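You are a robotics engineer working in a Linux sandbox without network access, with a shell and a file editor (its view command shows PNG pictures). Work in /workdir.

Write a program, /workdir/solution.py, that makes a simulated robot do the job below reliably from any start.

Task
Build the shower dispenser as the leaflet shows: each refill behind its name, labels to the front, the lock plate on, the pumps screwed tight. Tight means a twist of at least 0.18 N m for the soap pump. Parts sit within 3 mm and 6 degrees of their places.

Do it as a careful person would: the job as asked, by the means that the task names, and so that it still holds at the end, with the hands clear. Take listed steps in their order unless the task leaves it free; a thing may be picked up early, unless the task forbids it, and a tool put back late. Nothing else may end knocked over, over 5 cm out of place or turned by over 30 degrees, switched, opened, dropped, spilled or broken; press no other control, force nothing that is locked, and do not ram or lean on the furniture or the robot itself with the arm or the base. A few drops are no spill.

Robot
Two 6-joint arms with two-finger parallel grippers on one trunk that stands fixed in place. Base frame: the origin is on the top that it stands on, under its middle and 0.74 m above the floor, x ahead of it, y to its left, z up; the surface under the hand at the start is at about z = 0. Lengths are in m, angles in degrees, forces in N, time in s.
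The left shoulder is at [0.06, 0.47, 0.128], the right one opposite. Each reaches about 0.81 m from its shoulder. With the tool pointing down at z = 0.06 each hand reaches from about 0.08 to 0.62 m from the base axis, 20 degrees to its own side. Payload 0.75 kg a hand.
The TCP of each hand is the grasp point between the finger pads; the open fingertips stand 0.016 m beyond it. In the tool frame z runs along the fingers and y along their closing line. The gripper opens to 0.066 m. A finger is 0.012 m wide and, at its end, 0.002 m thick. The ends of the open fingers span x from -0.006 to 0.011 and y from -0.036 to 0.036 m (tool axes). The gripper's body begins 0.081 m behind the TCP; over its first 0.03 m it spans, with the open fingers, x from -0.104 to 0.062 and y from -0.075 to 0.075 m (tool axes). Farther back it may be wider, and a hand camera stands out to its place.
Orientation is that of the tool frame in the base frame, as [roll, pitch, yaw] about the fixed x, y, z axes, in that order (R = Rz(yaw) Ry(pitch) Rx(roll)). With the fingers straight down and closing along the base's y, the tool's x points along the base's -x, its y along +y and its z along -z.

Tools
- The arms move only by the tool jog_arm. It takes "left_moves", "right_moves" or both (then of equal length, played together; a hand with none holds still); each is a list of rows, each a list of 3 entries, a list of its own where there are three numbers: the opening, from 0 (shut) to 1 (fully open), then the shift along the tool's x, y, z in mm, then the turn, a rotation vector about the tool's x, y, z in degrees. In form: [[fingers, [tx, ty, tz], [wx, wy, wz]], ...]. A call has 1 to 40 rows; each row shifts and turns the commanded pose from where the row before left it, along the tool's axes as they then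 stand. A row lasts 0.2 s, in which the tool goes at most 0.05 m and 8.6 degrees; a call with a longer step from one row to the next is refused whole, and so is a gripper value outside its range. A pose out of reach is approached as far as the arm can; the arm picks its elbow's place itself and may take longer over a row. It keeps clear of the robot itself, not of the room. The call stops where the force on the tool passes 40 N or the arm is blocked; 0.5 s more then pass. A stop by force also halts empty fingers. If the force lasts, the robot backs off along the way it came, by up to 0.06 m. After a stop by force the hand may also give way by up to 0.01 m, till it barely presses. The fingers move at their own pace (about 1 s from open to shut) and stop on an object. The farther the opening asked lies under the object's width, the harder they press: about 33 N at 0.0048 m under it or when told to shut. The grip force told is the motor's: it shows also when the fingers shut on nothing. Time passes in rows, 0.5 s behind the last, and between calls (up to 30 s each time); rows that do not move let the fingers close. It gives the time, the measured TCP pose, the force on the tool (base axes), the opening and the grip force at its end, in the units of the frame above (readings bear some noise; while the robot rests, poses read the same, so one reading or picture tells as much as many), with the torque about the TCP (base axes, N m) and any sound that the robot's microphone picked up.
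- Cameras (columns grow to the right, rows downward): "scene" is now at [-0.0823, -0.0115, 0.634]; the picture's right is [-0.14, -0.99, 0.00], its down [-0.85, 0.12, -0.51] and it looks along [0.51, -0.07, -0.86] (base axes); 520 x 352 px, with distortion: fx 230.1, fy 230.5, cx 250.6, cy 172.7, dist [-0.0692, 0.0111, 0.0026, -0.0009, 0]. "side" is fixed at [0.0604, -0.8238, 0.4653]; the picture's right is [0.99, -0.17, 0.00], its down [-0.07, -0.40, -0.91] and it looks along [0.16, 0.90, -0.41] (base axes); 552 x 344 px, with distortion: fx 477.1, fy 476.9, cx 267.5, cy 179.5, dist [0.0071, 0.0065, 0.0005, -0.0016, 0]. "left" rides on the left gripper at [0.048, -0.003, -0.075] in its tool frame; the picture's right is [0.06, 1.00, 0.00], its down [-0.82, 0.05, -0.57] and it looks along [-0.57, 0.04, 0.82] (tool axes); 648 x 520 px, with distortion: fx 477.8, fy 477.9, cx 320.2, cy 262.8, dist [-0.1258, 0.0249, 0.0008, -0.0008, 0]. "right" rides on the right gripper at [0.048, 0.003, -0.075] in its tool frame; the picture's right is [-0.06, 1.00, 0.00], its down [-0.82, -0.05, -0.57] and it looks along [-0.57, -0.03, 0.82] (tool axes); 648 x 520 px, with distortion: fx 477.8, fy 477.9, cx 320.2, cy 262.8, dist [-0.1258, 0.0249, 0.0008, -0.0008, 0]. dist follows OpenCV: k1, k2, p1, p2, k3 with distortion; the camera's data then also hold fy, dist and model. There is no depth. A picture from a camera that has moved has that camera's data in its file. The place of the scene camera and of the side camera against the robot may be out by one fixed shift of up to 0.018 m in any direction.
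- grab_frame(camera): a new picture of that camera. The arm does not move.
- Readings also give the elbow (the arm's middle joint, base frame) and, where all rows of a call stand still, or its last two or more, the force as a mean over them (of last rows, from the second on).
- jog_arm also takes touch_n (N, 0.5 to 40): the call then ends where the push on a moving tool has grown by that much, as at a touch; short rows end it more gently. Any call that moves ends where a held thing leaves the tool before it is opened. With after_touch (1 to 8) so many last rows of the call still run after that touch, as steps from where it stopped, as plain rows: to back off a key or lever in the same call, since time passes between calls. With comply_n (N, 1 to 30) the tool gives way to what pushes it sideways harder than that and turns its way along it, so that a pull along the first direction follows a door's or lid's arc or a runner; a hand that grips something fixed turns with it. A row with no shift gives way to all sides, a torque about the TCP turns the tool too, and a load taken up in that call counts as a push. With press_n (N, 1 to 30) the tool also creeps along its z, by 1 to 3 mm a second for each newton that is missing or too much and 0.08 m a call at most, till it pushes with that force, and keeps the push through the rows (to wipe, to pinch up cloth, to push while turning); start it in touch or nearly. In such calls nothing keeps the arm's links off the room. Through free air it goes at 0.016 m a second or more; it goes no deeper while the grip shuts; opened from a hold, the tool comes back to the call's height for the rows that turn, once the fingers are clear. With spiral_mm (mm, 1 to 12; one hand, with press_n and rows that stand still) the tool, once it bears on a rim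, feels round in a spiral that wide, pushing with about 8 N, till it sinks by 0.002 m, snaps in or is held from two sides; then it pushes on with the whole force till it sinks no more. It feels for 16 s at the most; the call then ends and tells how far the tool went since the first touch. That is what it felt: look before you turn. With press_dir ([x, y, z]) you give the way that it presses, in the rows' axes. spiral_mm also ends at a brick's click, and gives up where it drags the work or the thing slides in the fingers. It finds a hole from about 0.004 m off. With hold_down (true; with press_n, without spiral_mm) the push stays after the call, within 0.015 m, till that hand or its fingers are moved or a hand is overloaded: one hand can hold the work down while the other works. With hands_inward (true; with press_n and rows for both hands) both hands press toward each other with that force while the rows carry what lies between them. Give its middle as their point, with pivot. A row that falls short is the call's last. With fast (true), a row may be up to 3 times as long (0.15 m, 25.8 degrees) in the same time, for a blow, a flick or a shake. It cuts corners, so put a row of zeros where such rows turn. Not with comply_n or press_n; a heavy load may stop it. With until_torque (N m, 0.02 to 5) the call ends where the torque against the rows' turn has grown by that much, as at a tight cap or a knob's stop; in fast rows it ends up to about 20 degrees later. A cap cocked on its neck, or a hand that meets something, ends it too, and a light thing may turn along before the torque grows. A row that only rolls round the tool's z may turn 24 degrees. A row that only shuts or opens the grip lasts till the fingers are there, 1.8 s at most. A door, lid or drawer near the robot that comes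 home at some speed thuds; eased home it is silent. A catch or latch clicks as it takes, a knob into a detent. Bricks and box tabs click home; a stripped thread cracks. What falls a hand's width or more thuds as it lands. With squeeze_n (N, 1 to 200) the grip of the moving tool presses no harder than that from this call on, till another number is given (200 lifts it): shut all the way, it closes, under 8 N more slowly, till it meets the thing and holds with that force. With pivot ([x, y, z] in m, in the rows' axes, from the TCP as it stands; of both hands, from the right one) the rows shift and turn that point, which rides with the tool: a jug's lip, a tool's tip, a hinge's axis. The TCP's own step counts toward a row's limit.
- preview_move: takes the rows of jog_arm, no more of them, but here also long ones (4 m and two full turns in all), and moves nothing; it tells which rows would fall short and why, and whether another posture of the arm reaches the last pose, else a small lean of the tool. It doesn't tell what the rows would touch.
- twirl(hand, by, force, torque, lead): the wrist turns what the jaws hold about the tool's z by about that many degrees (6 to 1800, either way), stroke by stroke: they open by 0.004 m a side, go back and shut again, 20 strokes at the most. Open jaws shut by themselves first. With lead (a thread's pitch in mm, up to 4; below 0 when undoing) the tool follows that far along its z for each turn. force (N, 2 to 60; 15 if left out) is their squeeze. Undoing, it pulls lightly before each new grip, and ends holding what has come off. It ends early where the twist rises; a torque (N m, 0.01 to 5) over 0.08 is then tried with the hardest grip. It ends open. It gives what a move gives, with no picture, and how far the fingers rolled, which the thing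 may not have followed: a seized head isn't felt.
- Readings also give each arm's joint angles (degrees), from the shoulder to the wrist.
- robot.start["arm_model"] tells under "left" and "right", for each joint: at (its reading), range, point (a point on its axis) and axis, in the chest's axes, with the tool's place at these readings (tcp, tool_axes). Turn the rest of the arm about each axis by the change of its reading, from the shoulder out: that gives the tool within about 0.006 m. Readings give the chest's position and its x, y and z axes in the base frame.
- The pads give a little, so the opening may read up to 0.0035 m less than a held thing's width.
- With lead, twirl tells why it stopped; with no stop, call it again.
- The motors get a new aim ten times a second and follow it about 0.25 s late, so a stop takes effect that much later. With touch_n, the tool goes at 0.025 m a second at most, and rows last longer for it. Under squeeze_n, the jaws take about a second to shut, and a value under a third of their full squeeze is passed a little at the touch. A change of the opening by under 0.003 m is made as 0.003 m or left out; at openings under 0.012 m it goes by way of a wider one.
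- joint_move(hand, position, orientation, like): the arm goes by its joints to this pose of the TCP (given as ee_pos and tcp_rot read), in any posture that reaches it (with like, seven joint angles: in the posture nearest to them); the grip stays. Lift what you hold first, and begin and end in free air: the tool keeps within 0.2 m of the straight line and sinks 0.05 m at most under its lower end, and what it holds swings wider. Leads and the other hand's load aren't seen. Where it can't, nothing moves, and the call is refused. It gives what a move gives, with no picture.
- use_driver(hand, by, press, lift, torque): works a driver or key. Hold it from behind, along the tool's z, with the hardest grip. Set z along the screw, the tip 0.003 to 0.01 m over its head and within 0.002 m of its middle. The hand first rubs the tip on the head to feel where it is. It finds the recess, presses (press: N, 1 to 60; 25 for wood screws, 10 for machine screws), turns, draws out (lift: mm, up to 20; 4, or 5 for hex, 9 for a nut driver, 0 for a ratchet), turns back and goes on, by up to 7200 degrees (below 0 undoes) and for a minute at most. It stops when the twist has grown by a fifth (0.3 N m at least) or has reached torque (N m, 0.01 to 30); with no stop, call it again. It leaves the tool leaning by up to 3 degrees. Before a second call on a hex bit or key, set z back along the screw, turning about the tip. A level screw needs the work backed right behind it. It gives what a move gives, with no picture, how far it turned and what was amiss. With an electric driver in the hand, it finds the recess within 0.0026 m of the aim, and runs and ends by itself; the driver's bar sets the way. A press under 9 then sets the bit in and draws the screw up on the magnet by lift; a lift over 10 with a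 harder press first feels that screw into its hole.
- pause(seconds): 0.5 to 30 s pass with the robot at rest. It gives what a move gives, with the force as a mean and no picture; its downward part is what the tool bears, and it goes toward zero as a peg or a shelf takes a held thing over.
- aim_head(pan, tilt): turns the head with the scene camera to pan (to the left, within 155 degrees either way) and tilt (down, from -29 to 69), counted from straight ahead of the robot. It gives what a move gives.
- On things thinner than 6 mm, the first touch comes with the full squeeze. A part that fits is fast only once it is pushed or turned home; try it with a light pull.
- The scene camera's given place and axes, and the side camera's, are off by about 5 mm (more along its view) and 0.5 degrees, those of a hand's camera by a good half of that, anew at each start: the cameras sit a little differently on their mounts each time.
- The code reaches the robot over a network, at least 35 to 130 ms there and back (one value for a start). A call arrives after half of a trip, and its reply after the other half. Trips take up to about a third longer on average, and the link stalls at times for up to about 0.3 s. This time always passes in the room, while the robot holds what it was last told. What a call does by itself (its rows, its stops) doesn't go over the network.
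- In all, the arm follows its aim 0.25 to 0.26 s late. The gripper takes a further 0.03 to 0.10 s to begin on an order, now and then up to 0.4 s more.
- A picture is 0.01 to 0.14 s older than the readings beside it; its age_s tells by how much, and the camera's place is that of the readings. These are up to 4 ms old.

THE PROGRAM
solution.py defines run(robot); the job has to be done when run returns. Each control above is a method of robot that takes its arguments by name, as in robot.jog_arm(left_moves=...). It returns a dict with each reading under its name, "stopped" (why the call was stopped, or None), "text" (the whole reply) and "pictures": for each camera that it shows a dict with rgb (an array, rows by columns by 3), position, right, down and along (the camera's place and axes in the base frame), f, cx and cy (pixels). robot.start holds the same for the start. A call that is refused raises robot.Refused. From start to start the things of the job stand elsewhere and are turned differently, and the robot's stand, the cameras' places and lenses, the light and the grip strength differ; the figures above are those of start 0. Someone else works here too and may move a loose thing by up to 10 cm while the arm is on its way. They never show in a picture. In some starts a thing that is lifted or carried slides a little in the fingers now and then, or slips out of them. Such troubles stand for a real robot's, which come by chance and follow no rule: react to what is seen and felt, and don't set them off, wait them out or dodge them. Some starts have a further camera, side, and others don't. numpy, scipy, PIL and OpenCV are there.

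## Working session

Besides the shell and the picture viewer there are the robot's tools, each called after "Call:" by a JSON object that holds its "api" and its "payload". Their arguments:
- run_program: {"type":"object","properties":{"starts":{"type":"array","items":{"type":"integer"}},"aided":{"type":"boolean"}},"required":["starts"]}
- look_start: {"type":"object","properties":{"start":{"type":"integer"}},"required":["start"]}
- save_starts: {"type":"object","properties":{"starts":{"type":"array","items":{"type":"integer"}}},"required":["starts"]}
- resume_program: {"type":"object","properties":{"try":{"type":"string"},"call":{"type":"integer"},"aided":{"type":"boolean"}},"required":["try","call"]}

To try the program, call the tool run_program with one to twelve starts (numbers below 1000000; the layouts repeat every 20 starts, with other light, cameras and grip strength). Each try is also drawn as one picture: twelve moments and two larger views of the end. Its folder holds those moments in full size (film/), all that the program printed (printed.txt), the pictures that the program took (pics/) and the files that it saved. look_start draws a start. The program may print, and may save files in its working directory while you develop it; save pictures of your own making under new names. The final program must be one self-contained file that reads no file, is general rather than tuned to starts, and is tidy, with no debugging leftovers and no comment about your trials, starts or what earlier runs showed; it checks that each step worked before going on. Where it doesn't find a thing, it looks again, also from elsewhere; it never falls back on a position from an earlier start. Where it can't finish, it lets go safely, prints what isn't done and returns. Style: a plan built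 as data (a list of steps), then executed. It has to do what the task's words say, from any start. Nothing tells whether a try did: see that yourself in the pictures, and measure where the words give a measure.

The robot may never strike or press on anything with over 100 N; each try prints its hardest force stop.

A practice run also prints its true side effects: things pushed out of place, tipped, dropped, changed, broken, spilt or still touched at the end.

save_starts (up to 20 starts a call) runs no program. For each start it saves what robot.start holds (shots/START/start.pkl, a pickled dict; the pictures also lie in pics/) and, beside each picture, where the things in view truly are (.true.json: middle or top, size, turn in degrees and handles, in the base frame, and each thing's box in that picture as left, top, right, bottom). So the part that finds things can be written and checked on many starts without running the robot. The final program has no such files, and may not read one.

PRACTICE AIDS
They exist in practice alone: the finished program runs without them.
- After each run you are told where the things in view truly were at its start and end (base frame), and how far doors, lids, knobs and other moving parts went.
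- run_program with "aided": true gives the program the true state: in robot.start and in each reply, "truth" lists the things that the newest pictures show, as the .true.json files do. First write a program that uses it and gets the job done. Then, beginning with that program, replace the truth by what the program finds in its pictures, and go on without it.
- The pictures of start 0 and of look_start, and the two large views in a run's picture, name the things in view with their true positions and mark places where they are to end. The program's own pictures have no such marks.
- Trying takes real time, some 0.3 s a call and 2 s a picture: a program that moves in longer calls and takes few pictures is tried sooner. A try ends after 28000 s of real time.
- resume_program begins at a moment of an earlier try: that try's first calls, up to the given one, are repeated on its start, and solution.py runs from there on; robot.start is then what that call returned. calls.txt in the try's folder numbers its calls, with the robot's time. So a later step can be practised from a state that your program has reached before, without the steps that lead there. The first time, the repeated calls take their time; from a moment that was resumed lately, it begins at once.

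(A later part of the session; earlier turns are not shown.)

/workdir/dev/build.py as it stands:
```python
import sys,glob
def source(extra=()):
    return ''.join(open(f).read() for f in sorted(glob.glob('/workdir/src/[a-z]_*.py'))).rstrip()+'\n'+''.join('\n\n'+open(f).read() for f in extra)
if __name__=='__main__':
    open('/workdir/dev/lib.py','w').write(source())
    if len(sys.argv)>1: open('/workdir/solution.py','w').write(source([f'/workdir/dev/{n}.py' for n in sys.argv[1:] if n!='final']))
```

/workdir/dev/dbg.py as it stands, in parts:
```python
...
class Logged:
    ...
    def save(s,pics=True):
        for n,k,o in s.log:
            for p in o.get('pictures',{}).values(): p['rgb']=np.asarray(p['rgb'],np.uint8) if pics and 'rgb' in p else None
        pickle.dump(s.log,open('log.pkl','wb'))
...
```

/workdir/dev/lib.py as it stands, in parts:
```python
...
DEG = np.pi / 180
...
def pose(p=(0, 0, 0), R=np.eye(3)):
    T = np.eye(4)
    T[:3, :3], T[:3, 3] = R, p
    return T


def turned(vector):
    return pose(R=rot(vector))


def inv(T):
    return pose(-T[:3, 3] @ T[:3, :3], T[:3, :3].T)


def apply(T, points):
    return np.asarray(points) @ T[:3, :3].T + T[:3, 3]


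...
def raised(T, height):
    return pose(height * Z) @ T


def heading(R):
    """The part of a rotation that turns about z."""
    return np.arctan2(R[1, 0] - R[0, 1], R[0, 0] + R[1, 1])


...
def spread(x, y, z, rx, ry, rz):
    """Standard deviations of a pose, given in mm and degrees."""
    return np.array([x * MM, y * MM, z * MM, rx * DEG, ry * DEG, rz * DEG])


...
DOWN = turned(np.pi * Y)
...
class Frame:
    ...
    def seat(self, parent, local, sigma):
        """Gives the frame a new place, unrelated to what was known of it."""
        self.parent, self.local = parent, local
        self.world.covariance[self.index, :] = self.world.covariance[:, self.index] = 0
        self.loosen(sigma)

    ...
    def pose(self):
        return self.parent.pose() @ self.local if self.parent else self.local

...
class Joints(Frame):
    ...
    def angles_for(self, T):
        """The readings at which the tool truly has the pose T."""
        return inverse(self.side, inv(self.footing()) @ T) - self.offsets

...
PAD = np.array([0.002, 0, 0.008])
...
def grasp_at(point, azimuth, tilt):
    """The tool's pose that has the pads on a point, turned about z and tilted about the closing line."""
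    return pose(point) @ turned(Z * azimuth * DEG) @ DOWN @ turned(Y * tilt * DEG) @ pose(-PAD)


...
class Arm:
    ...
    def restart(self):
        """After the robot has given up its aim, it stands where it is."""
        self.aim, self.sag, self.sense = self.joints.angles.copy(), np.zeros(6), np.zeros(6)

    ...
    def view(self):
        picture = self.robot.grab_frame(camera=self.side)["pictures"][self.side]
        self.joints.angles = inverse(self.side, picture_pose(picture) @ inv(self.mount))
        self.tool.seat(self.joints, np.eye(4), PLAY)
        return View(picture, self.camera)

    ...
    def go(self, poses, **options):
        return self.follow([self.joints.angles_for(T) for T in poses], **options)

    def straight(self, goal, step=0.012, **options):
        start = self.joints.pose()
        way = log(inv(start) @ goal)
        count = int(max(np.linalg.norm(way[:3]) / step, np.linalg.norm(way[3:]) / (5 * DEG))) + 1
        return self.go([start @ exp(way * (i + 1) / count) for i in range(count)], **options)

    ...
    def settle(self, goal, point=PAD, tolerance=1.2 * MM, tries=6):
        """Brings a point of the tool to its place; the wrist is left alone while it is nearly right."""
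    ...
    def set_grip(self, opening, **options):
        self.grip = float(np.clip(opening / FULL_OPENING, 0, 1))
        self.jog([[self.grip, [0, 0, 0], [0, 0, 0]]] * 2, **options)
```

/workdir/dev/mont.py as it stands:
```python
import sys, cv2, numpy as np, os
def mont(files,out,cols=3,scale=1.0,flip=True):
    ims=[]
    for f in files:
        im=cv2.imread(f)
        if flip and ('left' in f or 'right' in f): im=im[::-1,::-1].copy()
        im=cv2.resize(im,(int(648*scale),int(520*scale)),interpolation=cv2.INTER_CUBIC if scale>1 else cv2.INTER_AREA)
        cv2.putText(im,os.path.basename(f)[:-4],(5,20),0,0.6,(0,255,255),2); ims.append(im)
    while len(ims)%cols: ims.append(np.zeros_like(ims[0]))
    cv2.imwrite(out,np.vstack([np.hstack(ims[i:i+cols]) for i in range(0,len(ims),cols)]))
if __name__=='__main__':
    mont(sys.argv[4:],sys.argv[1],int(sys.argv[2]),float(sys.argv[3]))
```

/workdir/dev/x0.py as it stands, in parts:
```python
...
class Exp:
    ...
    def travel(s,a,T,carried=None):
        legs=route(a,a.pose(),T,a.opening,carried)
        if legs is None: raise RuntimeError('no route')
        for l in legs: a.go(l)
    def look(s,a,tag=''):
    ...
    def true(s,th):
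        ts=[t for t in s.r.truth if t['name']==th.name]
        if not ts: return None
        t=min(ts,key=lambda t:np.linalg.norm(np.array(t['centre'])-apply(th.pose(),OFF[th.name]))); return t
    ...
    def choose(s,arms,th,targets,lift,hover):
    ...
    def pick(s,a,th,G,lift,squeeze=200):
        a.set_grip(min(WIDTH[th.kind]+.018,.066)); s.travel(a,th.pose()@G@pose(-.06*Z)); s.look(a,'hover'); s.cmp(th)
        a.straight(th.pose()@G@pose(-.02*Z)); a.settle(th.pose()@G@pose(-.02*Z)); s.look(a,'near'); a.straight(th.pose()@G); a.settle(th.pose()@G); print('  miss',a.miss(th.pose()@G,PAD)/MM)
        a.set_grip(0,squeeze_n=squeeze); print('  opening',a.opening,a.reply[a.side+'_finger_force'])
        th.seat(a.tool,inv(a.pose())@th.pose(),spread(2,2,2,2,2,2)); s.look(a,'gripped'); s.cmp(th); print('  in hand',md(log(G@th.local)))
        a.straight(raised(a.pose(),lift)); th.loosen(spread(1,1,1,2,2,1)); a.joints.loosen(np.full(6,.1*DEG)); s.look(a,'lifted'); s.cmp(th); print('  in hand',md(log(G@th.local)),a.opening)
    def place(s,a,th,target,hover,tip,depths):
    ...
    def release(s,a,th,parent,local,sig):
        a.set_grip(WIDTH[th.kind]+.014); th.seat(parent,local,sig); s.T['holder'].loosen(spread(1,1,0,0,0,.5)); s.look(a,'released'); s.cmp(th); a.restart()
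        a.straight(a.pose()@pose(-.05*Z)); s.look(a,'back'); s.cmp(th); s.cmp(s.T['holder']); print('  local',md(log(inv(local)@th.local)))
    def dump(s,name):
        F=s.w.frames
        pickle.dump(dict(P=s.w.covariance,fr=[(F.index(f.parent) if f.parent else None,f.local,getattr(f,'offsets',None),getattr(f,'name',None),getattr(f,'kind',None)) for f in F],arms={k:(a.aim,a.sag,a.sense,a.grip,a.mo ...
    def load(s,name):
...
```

Call:
{"api": "resume_program", "payload": {"try": "010_start5", "call": 290, "aided": true}}

```text
start 5: the program ran to its end; ended at 435 s after 48 calls; force stops 0; side effects: soap pump is still touched; picture: runs/011_start5/film.png
truly, at the start (base frame, m): dispenser holder middle [0.24, 0.003, 0.07], turned 72.0 degrees; shampoo refill middle [0.216, 0.25, 0.06], turned 0.0 degrees; conditioner refill middle [0.215, 0.331, 0.06], turned -75.0 degrees; body wash refill middle [0.014, 0.17, 0.06], turned -100.0 degrees; lock plate middle [0.101, 0.018, 0.019], turned -93.0 degrees; soap pump middle [0.08, -0.233, 0.07], turned 6.0 degrees; soap pump middle [0.143, -0.226, 0.07], turned 6.0 degrees; soap pump middle [0.209, -0.219, 0.07], turned 6.0 degrees; leaflet middle [0.467, 0.048, 0.133], turned -93.0 degrees; pump stand middle [0.143, -0.218, 0.037], turned -84.0 degrees; plate rest middle [0.101, 0.018, 0.008], turned -93.0 degrees
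truly, at the end (base frame, m): dispenser holder middle [0.24, 0.004, 0.07], turned 72.0 degrees; shampoo refill middle [0.214, -0.074, 0.075], turned 71.0 degrees; conditioner refill middle [0.24, 0.004, 0.074], turned 72.0 degrees; body wash refill middle [0.265, 0.08, 0.074], turned 72.0 degrees; lock plate middle [0.086, 0.034, 0.019], turned -100.0 degrees; soap pump middle [0.22, -0.077, 0.105], turned 71.0 degrees; soap pump middle [0.144, -0.227, 0.07], turned 7.0 degrees; soap pump middle [0.209, -0.219, 0.07], turned 7.0 degrees; plate rest middle [0.099, 0.018, 0.008], turned -95.0 degrees; pump stand middle [0.144, -0.218, 0.037], turned -83.0 degrees; leaflet middle [0.467, 0.048, 0.133], turned -93.0 degrees
.9, -1.7, 4.1] T [-0.06, -0.03, 0.38] 0.0292 [0.221, -0.074, 0.104] 69.0 [([0.24, 0.004, 0.07], 72.0), ([0.215, -0.072, 0.074], 70.0)]
14 q6 -75.3 F [-0.5, -1.9, 4.3] T [-0.02, -0.04, 0.47] 0.0289 [0.221, -0.074, 0.104] 69.0 [([0.24, 0.004, 0.07], 72.0), ([0.215, -0.072, 0.074], 70.0)]
15 q6 -73.9 F [1.4, -2.0, 3.6] T [0.01, -0.03, 0.53] 0.0292 [0.221, -0.074, 0.104] 69.0 [([0.24, 0.004, 0.07], 72.0), ([0.215, -0.072, 0.074], 70.0)]
16 q6 -72.7 F [0.8, -1.4, 4.5] T [0.0, -0.03, 0.52] 0.0292 [0.221, -0.074, 0.104] 69.0 [([0.24, 0.004, 0.07], 72.0), ([0.215, -0.072, 0.074], 70.0)]
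17 q6 -71.2 F [-0.2, -3.9, 2.2] T [0.05, -0.04, 0.54] 0.0292 [0.221, -0.074, 0.104] 69.0 [([0.24, 0.004, 0.07], 72.0), ([0.215, -0.072, 0.074], 70.0)]
18 q6 -69.3 F [1.8, -2.2, 4.8] T [0.04, 0.01, 0.49] 0.0294 [0.221, -0.074, 0.104] 69.0 [([0.24, 0.004, 0.07], 72.0), ([0.215, -0.072, 0.074], 70.0)]
19 q6 -68.0 F [0.1, -3.0, 3.5] T [0.06, 0.0, 0.47] 0.0294 [0.221, -0.074, 0.104] 69.0 [([0.24, 0.004, 0.07], 72.0), ([0.215, -0.072, 0.074], 70.0)]
20 q6 -66.3 F [-0.7, -6.6, 1.5] T [0.09, -0.09, 0.5] 0.0297 [0.221, -0.074, 0.104] 69.0 [([0.24, 0.004, 0.07], 72.0), ([0.215, -0.072, 0.074], 70.0)]
21 q6 -64.5 F [-1.4, -5.9, 1.1] T [0.09, -0.04, 0.43] 0.0297 [0.221, -0.074, 0.104] 69.0 [([0.24, 0.004, 0.07], 72.0), ([0.215, -0.072, 0.074], 70.0)]
time_s: 429.8
left_ee_pos: [0.1565, 0.371, 0.2727]
left_tcp_rot: [-179.3, -2.2, 148.5]
left_ft_force: [0.1, 0.0, 0.7]
left_mean force: [-0.04, -0.08, 0.04]
left_ft_torque: [0.0, 0.02, 0.0]
left_opening: 0.0556
left_finger_force: 0.0
left_joint angles: [44.1, -39.6, 0.0, 115.1, 1.2, 106.5, 12.8]
left_elbow: [-0.044, 0.5711, 0.397]
right_ee_pos: [0.2141, -0.067, 0.1428]
right_tcp_rot: [-178.5, -0.7, -45.6]
right_ft_force: [-1.4, -5.9, 1.1]
right_mean force: [-0.71, -6.87, 1.49]
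right_ft_torque: [0.09, -0.04, 0.43]
right_opening: 0.0297
right_finger_force: 28.8
right_joint angles: [69.7, 14.7, 0.0, 86.9, -1.3, 77.3, -64.5]
right_elbow: [0.106, -0.345, 0.4029]
right joints allow a turn about the tool's z of: [230.0, -110.0]
chest position: [0.0001, -0.0001, 0.128]
chest axes: [[1.0, 0.0, 0.0], [0.0, 1.0, 0.0], [0.0, 0.0, 1.0]]
head pan, tilt: [5.2, 68.8]
more q6 -24.8 F [0.8, 1.5, 4.3] T [-0.55, 0.61, 0.56] 0.0297 [0.219, -0.079, 0.105] 71.0 [([0.24, 0.004, 0.07], 72.0), ([0.214, -0.075, 0.075], 72.0)]
open q6 -24.7 F [-0.5, -2.3, -1.2] T [0.1, 0.01, 0.01] 0.0464 [0.22, -0.077, 0.105] 71.0 [([0.24, 0.004, 0.07], 72.0), ([0.214, -0.074, 0.075], 71.0)]
```

```bash
cd /workdir && cut -c1-200 runs/011_start5/printed.txt | head -24; python dev/mont.py tmp/m.png 3 0.7 $(ls runs/011_start5/pics/*right.png | sed -n '1p;8p;14p;22p;23p;24p')
```

```text
0 q6 -95.7 F [-1.1, -4.5, 1.3] T [0.21, -0.07, 0.27] 0.03 [0.222, -0.073, 0.104] 74.0 [([0.24, 0.004, 0.07], 72.0), ([0.215, -0.071, 0.074], 70.0)]
1 q6 -94.1 F [-2.2, -7.7, 1.5] T [0.23, -0.02, 0.3] 0.03 [0.221, -0.073, 0.104] 74.0 [([0.24, 0.004, 0.07], 72.0), ([0.215, -0.072, 0.074], 70.0)]
2 q6 -92.7 F [0.1, -0.8, 5.7] T [-0.16, 0.13, 0.23] 0.0297 [0.222, -0.073, 0.104] 74.0 [([0.24, 0.004, 0.07], 72.0), ([0.215, -0.072, 0.074], 70.0)]
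3 q6 -91.2 F [-0.4, -0.9, 4.0] T [-0.09, -0.03, 0.27] 0.0297 [0.222, -0.073, 0.104] 74.0 [([0.24, 0.004, 0.07], 72.0), ([0.215, -0.072, 0.074], 70.0)]
4 q6 -89.8 F [-0.5, -3.7, 4.6] T [-0.05, -0.08, 0.24] 0.0297 [0.222, -0.073, 0.104] 74.0 [([0.24, 0.004, 0.07], 72.0), ([0.215, -0.072, 0.074], 70.0)]
5 q6 -88.1 F [1.0, -0.7, 5.6] T [-0.17, 0.1, 0.21] 0.0297 [0.222, -0.073, 0.104] 74.0 [([0.24, 0.004, 0.07], 72.0), ([0.215, -0.072, 0.074], 70.0)]
6 q6 -87.0 F [0.7, -1.9, 5.1] T [-0.1, 0.03, 0.2] 0.0294 [0.222, -0.073, 0.104] 74.0 [([0.24, 0.004, 0.07], 72.0), ([0.215, -0.072, 0.074], 70.0)]
7 q6 -85.5 F [1.0, -0.7, 5.3] T [-0.11, -0.04, 0.16] 0.0294 [0.222, -0.073, 0.104] 74.0 [([0.24, 0.004, 0.07], 72.0), ([0.215, -0.072, 0.074], 70.0)]
8 q6 -83.7 F [0.1, 0.4, 5.1] T [-0.16, -0.1, 0.18] 0.0292 [0.222, -0.073, 0.104] 74.0 [([0.24, 0.004, 0.07], 72.0), ([0.215, -0.072, 0.074], 70.0)]
9 q6 -82.5 F [0.4, -0.9, 3.7] T [0.0, -0.07, 0.33] 0.0292 [0.222, -0.073, 0.104] 74.0 [([0.24, 0.004, 0.07], 72.0), ([0.215, -0.072, 0.074], 70.0)]
10 q6 -81.3 F [-0.3, -4.7, 1.5] T [0.01, -0.05, 0.35] 0.0292 [0.222, -0.074, 0.104] 73.0 [([0.24, 0.004, 0.07], 72.0), ([0.215, -0.072, 0.074], 70.0)]
11 q6 -79.5 F [-1.1, -4.0, 4.3] T [-0.04, -0.05, 0.33] 0.0292 [0.221, -0.074, 0.104] 72.0 [([0.24, 0.004, 0.07], 72.0), ([0.215, -0.072, 0.074], 70.0)]
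12 q6 -77.9 F [0.9, -1.1, 3.8] T [-0.04, -0.1, 0.36] 0.0292 [0.221, -0.074, 0.104] 70.0 [([0.24, 0.004, 0.07], 72.0), ([0.215, -0.072, 0.074], 70.0)]
13 q6 -76.7 F [0.9, -1.7, 4.1] T [-0.06, -0.03, 0.38] 0.0292 [0.221, -0.074, 0.104] 69.0 [([0.24, 0.004, 0.07], 72.0), ([0.215, -0.072, 0.074], 70.0)]
14 q6 -75.3 F [-0.5, -1.9, 4.3] T [-0.02, -0.04, 0.47] 0.0289 [0.221, -0.074, 0.104] 69.0 [([0.24, 0.004, 0.07], 72.0), ([0.215, -0.072, 0.074], 70.0)]
15 q6 -73.9 F [1.4, -2.0, 3.6] T [0.01, -0.03, 0.53] 0.0292 [0.221, -0.074, 0.104] 69.0 [([0.24, 0.004, 0.07], 72.0), ([0.215, -0.072, 0.074], 70.0)]
16 q6 -72.7 F [0.8, -1.4, 4.5] T [0.0, -0.03, 0.52] 0.0292 [0.221, -0.074, 0.104] 69.0 [([0.24, 0.004, 0.07], 72.0), ([0.215, -0.072, 0.074], 70.0)]
17 q6 -71.2 F [-0.2, -3.9, 2.2] T [0.05, -0.04, 0.54] 0.0292 [0.221, -0.074, 0.104] 69.0 [([0.24, 0.004, 0.07], 72.0), ([0.215, -0.072, 0.074], 70.0)]
18 q6 -69.3 F [1.8, -2.2, 4.8] T [0.04, 0.01, 0.49] 0.0294 [0.221, -0.074, 0.104] 69.0 [([0.24, 0.004, 0.07], 72.0), ([0.215, -0.072, 0.074], 70.0)]
19 q6 -68.0 F [0.1, -3.0, 3.5] T [0.06, 0.0, 0.47] 0.0294 [0.221, -0.074, 0.104] 69.0 [([0.24, 0.004, 0.07], 72.0), ([0.215, -0.072, 0.074], 70.0)]
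20 q6 -66.3 F [-0.7, -6.6, 1.5] T [0.09, -0.09, 0.5] 0.0297 [0.221, -0.074, 0.104] 69.0 [([0.24, 0.004, 0.07], 72.0), ([0.215, -0.072, 0.074], 70.0)]
21 q6 -64.5 F [-1.4, -5.9, 1.1] T [0.09, -0.04, 0.43] 0.0297 [0.221, -0.074, 0.104] 69.0 [([0.24, 0.004, 0.07], 72.0), ([0.215, -0.072, 0.074], 70.0)]
time_s: 429.8
left_ee_pos: [0.1565, 0.371, 0.2727]
```

View /workdir/tmp/m.png

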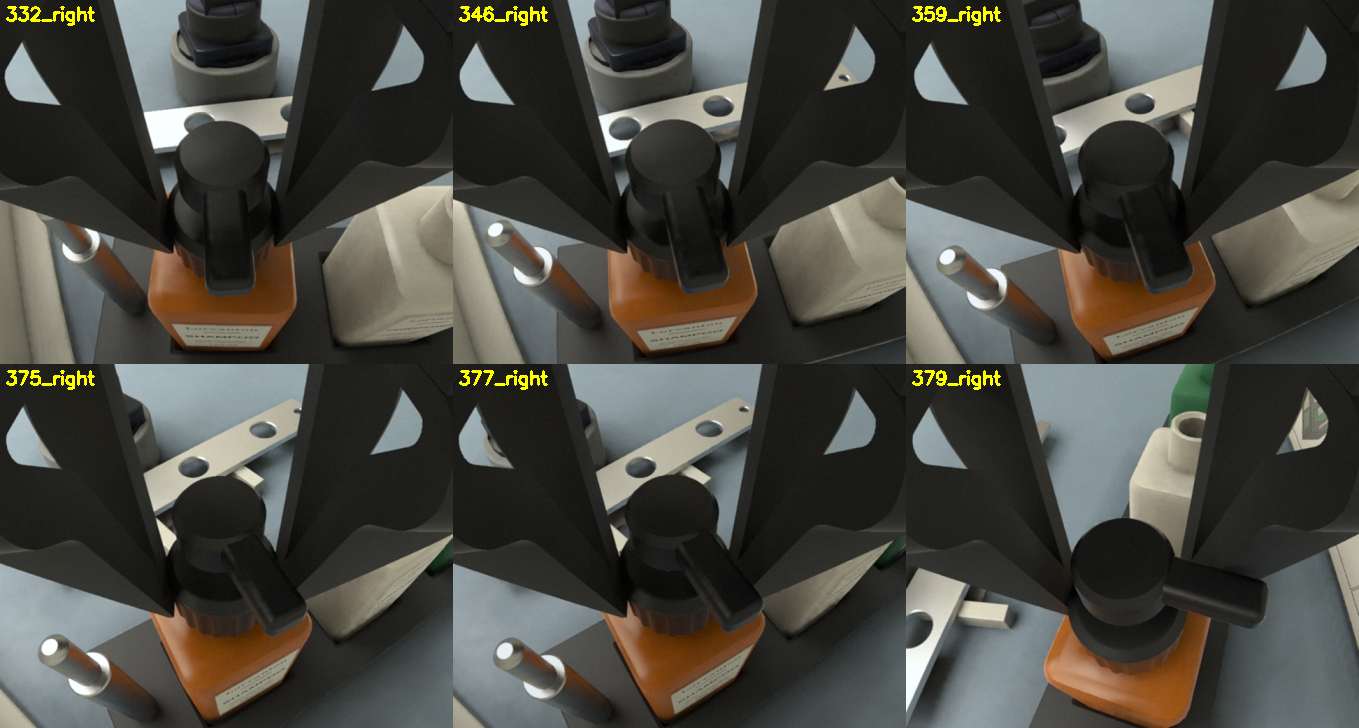

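```bash
cd /workdir && cat > dev/e9.py <<'EOF'
def run(robot):
    s=Exp(robot)
    try:
        s.load('/workdir/runs/009_start5/a.pkl'); R=a=s.A['right']; H=s.T['holder']; th=s.pumps[1]
        s.T['plate'].located=False
        b=s.T['conditioner']; loc=pose(Z*.038)@turned(Z*100*DEG)
        a,G,Tg=s.choose([R],th,[b.pose()@loc],.075,.093)
        s.pick(a,th,G,.075); s.place(a,th,lambda:b.pose()@loc,.093,np.zeros(3),.081)
        s.release(a,th,b,loc,spread(1,1,5,2,2,3)); s.dump('c.pkl')
        def goal(az): return pose(th.pose()[:3,3])@turned(Z*heading(th.pose()))@grasp_at(.087*Z,az,0)
        for stroke in range(8):
            az=min((90,270),key=lambda az:a.joints.angles_for(goal(az))[5])
            a.set_grip(.05); s.travel(a,raised(goal(az),.045)); s.look(a,'hover')
            a.straight(goal(az)); a.settle(goal(az))
            a.set_grip(0,squeeze_n=200)
            rel=inv(a.pose())@th.pose()
            for k in range(4):
                P=a.joints.pose(); c=apply(P,PAD)
                ps=[pose(c)@turned(-Z*DEG*5*(i+1))@pose(-c)@P for i in range(9)]
                ok=a.go(ps,free=False,until_torque=.25)
                s.r.grab_frame(camera='right'); t=s.true(th)
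                print('S',stroke,k,'q6 %.1f'%(a.joints.angles[5]/DEG),a.opening,s.F(a)[1],t and (t['centre'],t['yaw'],t['tilt']),[ u['yaw'] for u in s.r.truth if u['name'] in('dispenser holder','conditioner refill')])
                if not ok: break
            if not ok: break
            th.seat(None,a.pose()@rel,spread(2,2,3,2,2,10))
            a.set_grip(.05); a.restart(); s.look(a,'open')
            a.straight(raised(a.pose(),.045))
        s.dump('d.pkl')
        for i in range(24):
            o=s.r.jog_arm(right_moves=[[0,[0,0,0],[0,0,4]],[0,[0,0,0],[0,0,0]],[0,[0,0,0],[0,0,0]]]); s.r.grab_frame(camera='right'); t=s.true(th)
            print('T',i,o['right_joint angles'][-1],o['right_ft_torque'][2],o['right_opening'],t and t['yaw'],[ u['yaw'] for u in s.r.truth if u['name'] in('dispenser holder','conditioner refill')])
    except Exception: traceback.print_exc(file=__import__('sys').stdout)
    finally: s.r.save(False)
EOF
python dev/build.py dbg x0 e9
```

```text
(no output)
```

Call:
{"api": "resume_program", "payload": {"try": "009_start5", "call": 163, "aided": true}}

```text
start 5: the program ran to its end; ended at 445 s after 168 calls; force stops 0; side effects: soap pump is still touched; picture: runs/012_start5/film.png
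truly, at the start (base frame, m): dispenser holder middle [0.24, 0.003, 0.07], turned 72.0 degrees; shampoo refill middle [0.216, 0.25, 0.06], turned 0.0 degrees; conditioner refill middle [0.215, 0.331, 0.06], turned -75.0 degrees; body wash refill middle [0.014, 0.17, 0.06], turned -100.0 degrees; lock plate middle [0.101, 0.018, 0.019], turned -93.0 degrees; soap pump middle [0.08, -0.233, 0.07], turned 6.0 degrees; soap pump middle [0.143, -0.226, 0.07], turned 6.0 degrees; soap pump middle [0.209, -0.219, 0.07], turned 6.0 degrees; leaflet middle [0.467, 0.048, 0.133], turned -93.0 degrees; pump stand middle [0.143, -0.218, 0.037], turned -84.0 degrees; plate rest middle [0.101, 0.018, 0.008], turned -93.0 degrees
truly, at the end (base frame, m): dispenser holder middle [0.24, 0.004, 0.07], turned 72.0 degrees; shampoo refill middle [0.215, -0.072, 0.074], turned 72.0 degrees; conditioner refill middle [0.243, 0.002, 0.075], turned 72.0 degrees; body wash refill middle [0.265, 0.08, 0.074], turned 72.0 degrees; lock plate middle [0.086, 0.034, 0.019], turned -100.0 degrees; soap pump middle [0.079, -0.234, 0.07], turned 6.0 degrees; soap pump middle [0.245, 0.007, 0.106], turned 172.0 degrees; soap pump middle [0.209, -0.219, 0.07], turned 6.0 degrees; plate rest middle [0.099, 0.018, 0.008], turned -95.0 degrees; leaflet middle [0.467, 0.048, 0.133], turned -93.0 degrees; pump stand middle [0.143, -0.218, 0.037], turned -84.0 degrees
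hover dispens 100 0.77 1 | body wa 95 0.44 4! | soap pu 91 0.61 2 | conditi 28 0.80 1!
S 2 0 q6 30.1 0.03 [0.21 0.04 0.12] ([0.245, 0.008, 0.107], 128.0, 0) [72.0, 70.0]
S 2 1 q6 75.3 0.03 [ 0.29 -0.04  0.08] ([0.247, 0.003, 0.107], 82.0, 0) [72.0, 70.0]
S 2 2 q6 120.8 0.03 [0.19 0.   0.1 ] ([0.244, -0.001, 0.106], 37.0, 0) [72.0, 70.0]
S 2 3 q6 165.9 0.03 [-0.05 -0.05  0.11] ([0.24, -0.002, 0.106], -8.0, 0) [72.0, 70.0]
#90 look right open dispens 63 0.69 2 | shampoo 78 0.84 1 | conditi 43 0.83 3 | soap pu 87 0.67 0 | pump st 52 0.60 0
#96 look right hover dispens 97 0.82 1 | body wa 96 0.42 5! | soap pu 85 0.62 2 | conditi 28 0.80 1!
S 3 0 q6 29.7 0.03 [ 0.03 -0.12  0.08] ([0.234, -0.001, 0.107], -52.0, 1) [72.0, 70.0]
S 3 1 q6 74.4 0.03 [ 0.36 -0.19  0.11] ([0.232, 0.005, 0.105], -97.0, 1) [72.0, 71.0]
S 3 2 q6 119.3 0.03 [ 0.09 -0.12  0.07] ([0.235, 0.01, 0.105], -142.0, 1) [72.0, 70.0]
S 3 3 q6 164.2 0.03 [0.01 0.13 0.3 ] ([0.24, 0.011, 0.104], 175.0, 0) [72.0, 70.0]
#108 look right open dispens 56 0.73 1 | shampoo 82 0.89 1 | conditi 40 0.78 2 | soap pu 86 0.65 0 | pump st 49 0.52 0
#114 look right hover dispens 96 0.77 1 | body wa 95 0.44 5! | soap pu 91 0.63 2 | conditi 31 0.82 2
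  # 119 jog_arm STOP stopped in row 5 (right hand): the torque grew by the amount asked; the commanded pose is now the measured one
S 4 0 q6 4.5 0.0292 [-0.03 -0.04 -0.06] ([0.241, 0.011, 0.104], 171.0, 0) [72.0, 71.0]
dumped at 120
T 0 7.2 0.51 0.0292 170.0 [72.0, 70.0]
T 1 11.3 0.47 0.0294 170.0 [72.0, 70.0]
T 2 15.0 0.48 0.0297 170.0 [72.0, 70.0]
T 3 19.6 0.21 0.0294 171.0 [72.0, 70.0]
T 4 23.7 0.22 0.0289 171.0 [72.0, 71.0]
T 5 27.6 0.31 0.0286 171.0 [72.0, 71.0]
T 6 31.5 0.42 0.0286 171.0 [72.0, 71.0]
T 7 36.0 0.09 0.0278 171.0 [72.0, 71.0]
T 8 39.9 0.11 0.0267 172.0 [72.0, 72.0]
T 9 43.8 0.17 0.0262 172.0 [72.0, 72.0]
T 10 47.8 0.21 0.0251 172.0 [72.0, 72.0]
  # 143 jog_arm STOP stopped in row 3 (right hand): the held thing left the tool; the commanded pose is now the measured one
T 11 52.3 -0.01 0.0 172.0 [72.0, 72.0]
T 12 56.2 0.09 0.0 172.0 [72.0, 72.0]
T 13 60.3 0.08 0.0 172.0 [72.0, 72.0]
T 14 64.0 0.07 0.0 172.0 [72.0, 72.0]
T 15 68.1 0.07 0.0 172.0 [72.0, 72.0]
T 16 71.8 0.1 0.0 172.0 [72.0, 72.0]
T 17 75.9 0.03 0.0 172.0 [72.0, 72.0]
T 18 79.9 0.08 0.0 172.0 [72.0, 72.0]
T 19 84.1 0.05 0.0 172.0 [72.0, 72.0]
T 20 88.1 0.12 0.0 172.0 [72.0, 72.0]
T 21 91.8 0.07 0.0 172.0 [72.0, 72.0]
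T 22 96.2 0.08 0.0 172.0 [72.0, 72.0]
T 23 100.1 0.08 0.0 172.0 [72.0, 72.0]
```

```bash
cd /workdir && grep -v "^#" runs/012_start5/printed.txt | cut -c1-160 | head -60; python dev/mont.py tmp/m.png 4 0.55 $(ls runs/012_start5/pics/*right.png | tail -26 | sed -n '1p;2p;3p;6p;8p;10p;12p;14p')
```

```text
choose soap pump right cost 0.06 tilt 10 [ 70.53  -7.11 122.39   2.14  71.    16.51] [  72.39   23.92   72.29   -6.85   73.85 -144.93]
     soap pump true [ 143. -226.   70.] 6.0 2 est-true [ 0.19  0.11 -0.19] yaw 6.0 tilt 1.6
  miss [-0.71  0.75  0.09]
  opening 0.0292 28.9
     soap pump true [ 144. -226.   70.] 7.0 2 est-true [ 0.21  0.12 -0.05] yaw 7.7 tilt 2.1
  in hand [-0.44  1.17  0.69  0.59  0.5   2.01]
     soap pump true [ 144. -225.  144.] 8.0 2 est-true [0.16 0.63 0.34] yaw 8.1 tilt 2.3
  in hand [-0.46  1.18  0.69  0.59  0.5   2.01] 0.0292
     soap pump true [243.  11. 200.] 171.0 1 est-true [-0.64  0.38  0.27] yaw 171.1 tilt 0.1
     soap pump true [241.  11. 200.] 172.0 1 est-true [-0.78  0.15  1.39] yaw 172.0 tilt 0.4
  miss [0.76 0.79 2.07] [ 0.39  0.79 -2.02  0.4   0.18  0.2 ]
  h 85.9 miss [-0.92 -1.87] trim [0. 0.] 0 [ 2.9 10.2  3.8] [-0.11 -0.03  0.05]
  h 79.5 miss [-0.86 -1.79] trim [-0.52 -1.07] 0 [ 3.4 12.8  3.1] [-0.07  0.    0.04]
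  h 73.5 miss [-0.07  0.38] trim [-0.56 -0.84] 0 [ 3.3 11.8  2.2] [-0.13  0.01  0.04]
  h 62.9 miss [-0.01  0.68] trim [-0.57 -0.44] 0 [ 3.3 11.8  2.5] [-0.1  -0.04  0.04]
  h 51.9 miss [-0.14  0.71] trim [-0.65 -0.01] 0 [ 4.  12.   2.6] [-0.04  0.08  0.06]
  h 45.0 miss [-0.42 -0.93] trim [-0.9  -0.57] 0 [2.  8.  1.6] [-0.1  -0.04  0.08]
  h 26.5 miss [1.38 0.02] trim [-0.07 -0.56] 0 [ 3.8 11.1  1.8] [-0.11  0.    0.06]
  h 11.1 miss [-0.05 -0.22] trim [-0.11 -0.69] 0 [1.  3.1 2.4] [-0.09  0.    0.01]
  h 4.8 miss [-0.43 -0.12] trim [-0.36 -0.76] 0 [1.  1.2 2.2] [-0.1   0.07  0.05]
  h 0.3 miss [-0.89  0.06] trim [-0.9  -0.72] 0 [0.8 1.4 7.9] [-0.21  0.19  0.06]
  h 0.2 miss [-1.29 -0.5 ] trim [-1.67 -1.02] 1 [ 1.7  2.9 11.9] [-0.43  0.01  0.01]
     soap pump true [242.  11. 110.] 172.0 0 est-true [-0.31  1.11  0.84] yaw 171.9 tilt 0.8
     soap pump true [242.  11. 110.] 172.0 0 est-true [-0.77  0.46  0.99] yaw 172.1 tilt 0.0
     soap pump true [242.  11. 110.] 172.0 0 est-true [-0.87  0.37  0.9 ] yaw 172.1 tilt 0.1
     dispenser holder true [240.   4.  70.] 72.0 0 est-true [-0.26  0.07 -0.03] yaw 71.6 tilt 0.1
  local [-0.29  0.3   0.39  0.11  0.05  0.38]
dumped at 36
S 0 0 q6 31.0 0.03 [-0.09  0.03  0.12] ([0.245, 0.009, 0.111], 127.0, 0) [72.0, 70.0]
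S 0 1 q6 75.7 0.03 [-0.07 -0.08  0.1 ] ([0.247, 0.003, 0.109], 82.0, 0) [72.0, 70.0]
S 0 2 q6 121.1 0.03 [-0.16  0.09  0.09] ([0.245, -0.001, 0.109], 37.0, 0) [72.0, 70.0]
S 0 3 q6 166.4 0.03 [ 0.14 -0.02  0.09] ([0.239, -0.002, 0.109], -8.0, 0) [72.0, 70.0]
S 1 0 q6 30.6 0.03 [ 0.2  -0.03  0.11] ([0.234, 0.0, 0.109], -53.0, 1) [72.0, 70.0]
S 1 1 q6 75.5 0.03 [0.02 0.07 0.1 ] ([0.232, 0.005, 0.108], -98.0, 1) [72.0, 70.0]
S 1 2 q6 120.2 0.03 [-0.06  0.06  0.08] ([0.235, 0.01, 0.108], -142.0, 1) [72.0, 70.0]
S 1 3 q6 165.1 0.03 [-0.1  -0.08  0.11] ([0.24, 0.011, 0.107], 173.0, 0) [72.0, 70.0]
S 2 0 q6 30.1 0.03 [0.21 0.04 0.12] ([0.245, 0.008, 0.107], 128.0, 0) [72.0, 70.0]
S 2 1 q6 75.3 0.03 [ 0.29 -0.04  0.08] ([0.247, 0.003, 0.107], 82.0, 0) [72.0, 70.0]
S 2 2 q6 120.8 0.03 [0.19 0.   0.1 ] ([0.244, -0.001, 0.106], 37.0, 0) [72.0, 70.0]
S 2 3 q6 165.9 0.03 [-0.05 -0.05  0.11] ([0.24, -0.002, 0.106], -8.0, 0) [72.0, 70.0]
S 3 0 q6 29.7 0.03 [ 0.03 -0.12  0.08] ([0.234, -0.001, 0.107], -52.0, 1) [72.0, 70.0]
S 3 1 q6 74.4 0.03 [ 0.36 -0.19  0.11] ([0.232, 0.005, 0.105], -97.0, 1) [72.0, 71.0]
S 3 2 q6 119.3 0.03 [ 0.09 -0.12  0.07] ([0.235, 0.01, 0.105], -142.0, 1) [72.0, 70.0]
S 3 3 q6 164.2 0.03 [0.01 0.13 0.3 ] ([0.24, 0.011, 0.104], 175.0, 0) [72.0, 70.0]
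  # 119 jog_arm STOP stopped in row 5 (right hand): the torque grew by the amount asked; the commanded pose is now the measured one
S 4 0 q6 4.5 0.0292 [-0.03 -0.04 -0.06] ([0.241, 0.011, 0.104], 171.0, 0) [72.0, 71.0]
dumped at 120
T 0 7.2 0.51 0.0292 170.0 [72.0, 70.0]
T 1 11.3 0.47 0.0294 170.0 [72.0, 70.0]
T 2 15.0 0.48 0.0297 170.0 [72.0, 70.0]
T 3 19.6 0.21 0.0294 171.0 [72.0, 70.0]
T 4 23.7 0.22 0.0289 171.0 [72.0, 71.0]
T 5 27.6 0.31 0.0286 171.0 [72.0, 71.0]
T 6 31.5 0.42 0.0286 171.0 [72.0, 71.0]
T 7 36.0 0.09 0.0278 171.0 [72.0, 71.0]
T 8 39.9 0.11 0.0267 172.0 [72.0, 72.0]
T 9 43.8 0.17 0.0262 172.0 [72.0, 72.0]
T 10 47.8 0.21 0.0251 172.0 [72.0, 72.0]
  # 143 jog_arm STOP stopped in row 3 (right hand): the held thing left the tool; the commanded pose is now the measured one
T 11 52.3 -0.01 0.0 172.0 [72.0, 72.0]
```

View /workdir/tmp/m.png

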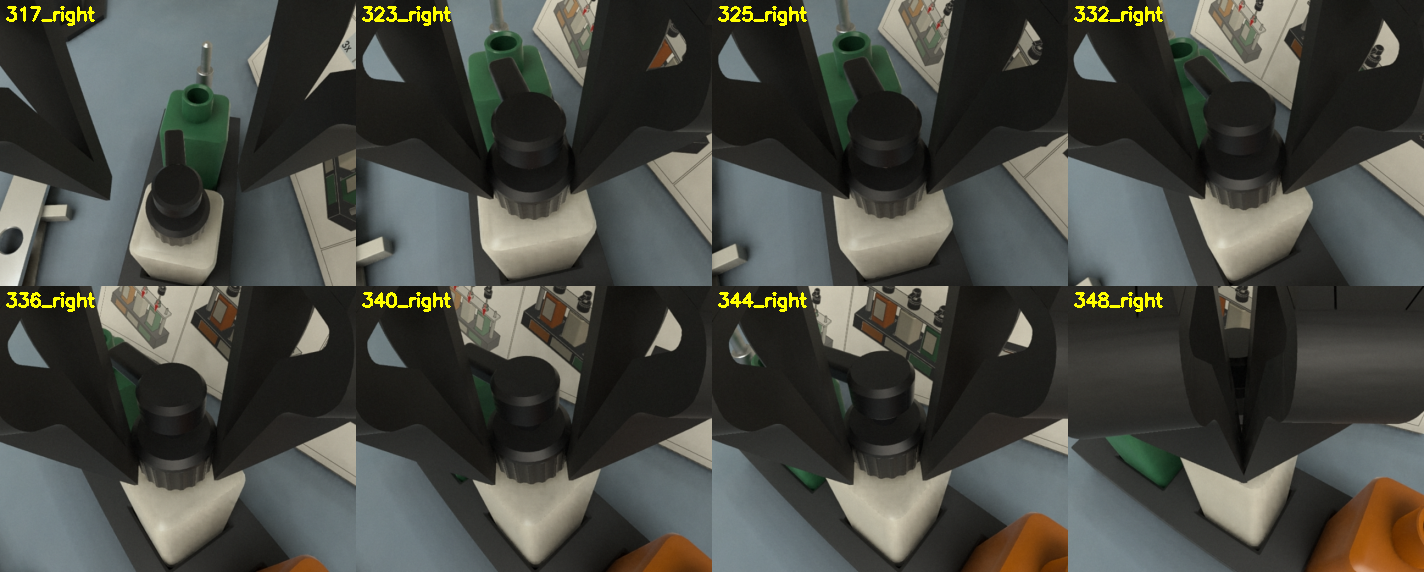

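```bash
cd /workdir && cat > dev/e10.py <<'EOF'
def run(robot):
    s=Exp(robot)
    try:
        for a in s.A.values(): s.travel(a,PARK[a.side])
        for pan,tilt in ((0,62),(30,60),(-30,60)):
            s.r.aim_head(pan=pan,tilt=tilt); s.r.grab_frame(camera='scene')
        for a,k in zip(s.A.values(),(1,-1)):
            a.view()
            for p,az in (((.25,.22*k,.3),-k*40),((.26,.05*k,.28),-k*60)):
                T=pose(p)@turned(Z*az*DEG)@DOWN@turned(Y*15*DEG)
                s.travel(a,T); a.view()
            s.travel(a,PARK[a.side])
    except Exception: traceback.print_exc(file=__import__('sys').stdout)
    finally: s.r.save()
EOF
python dev/build.py dbg x0 e10
```

```text
(no output)
```

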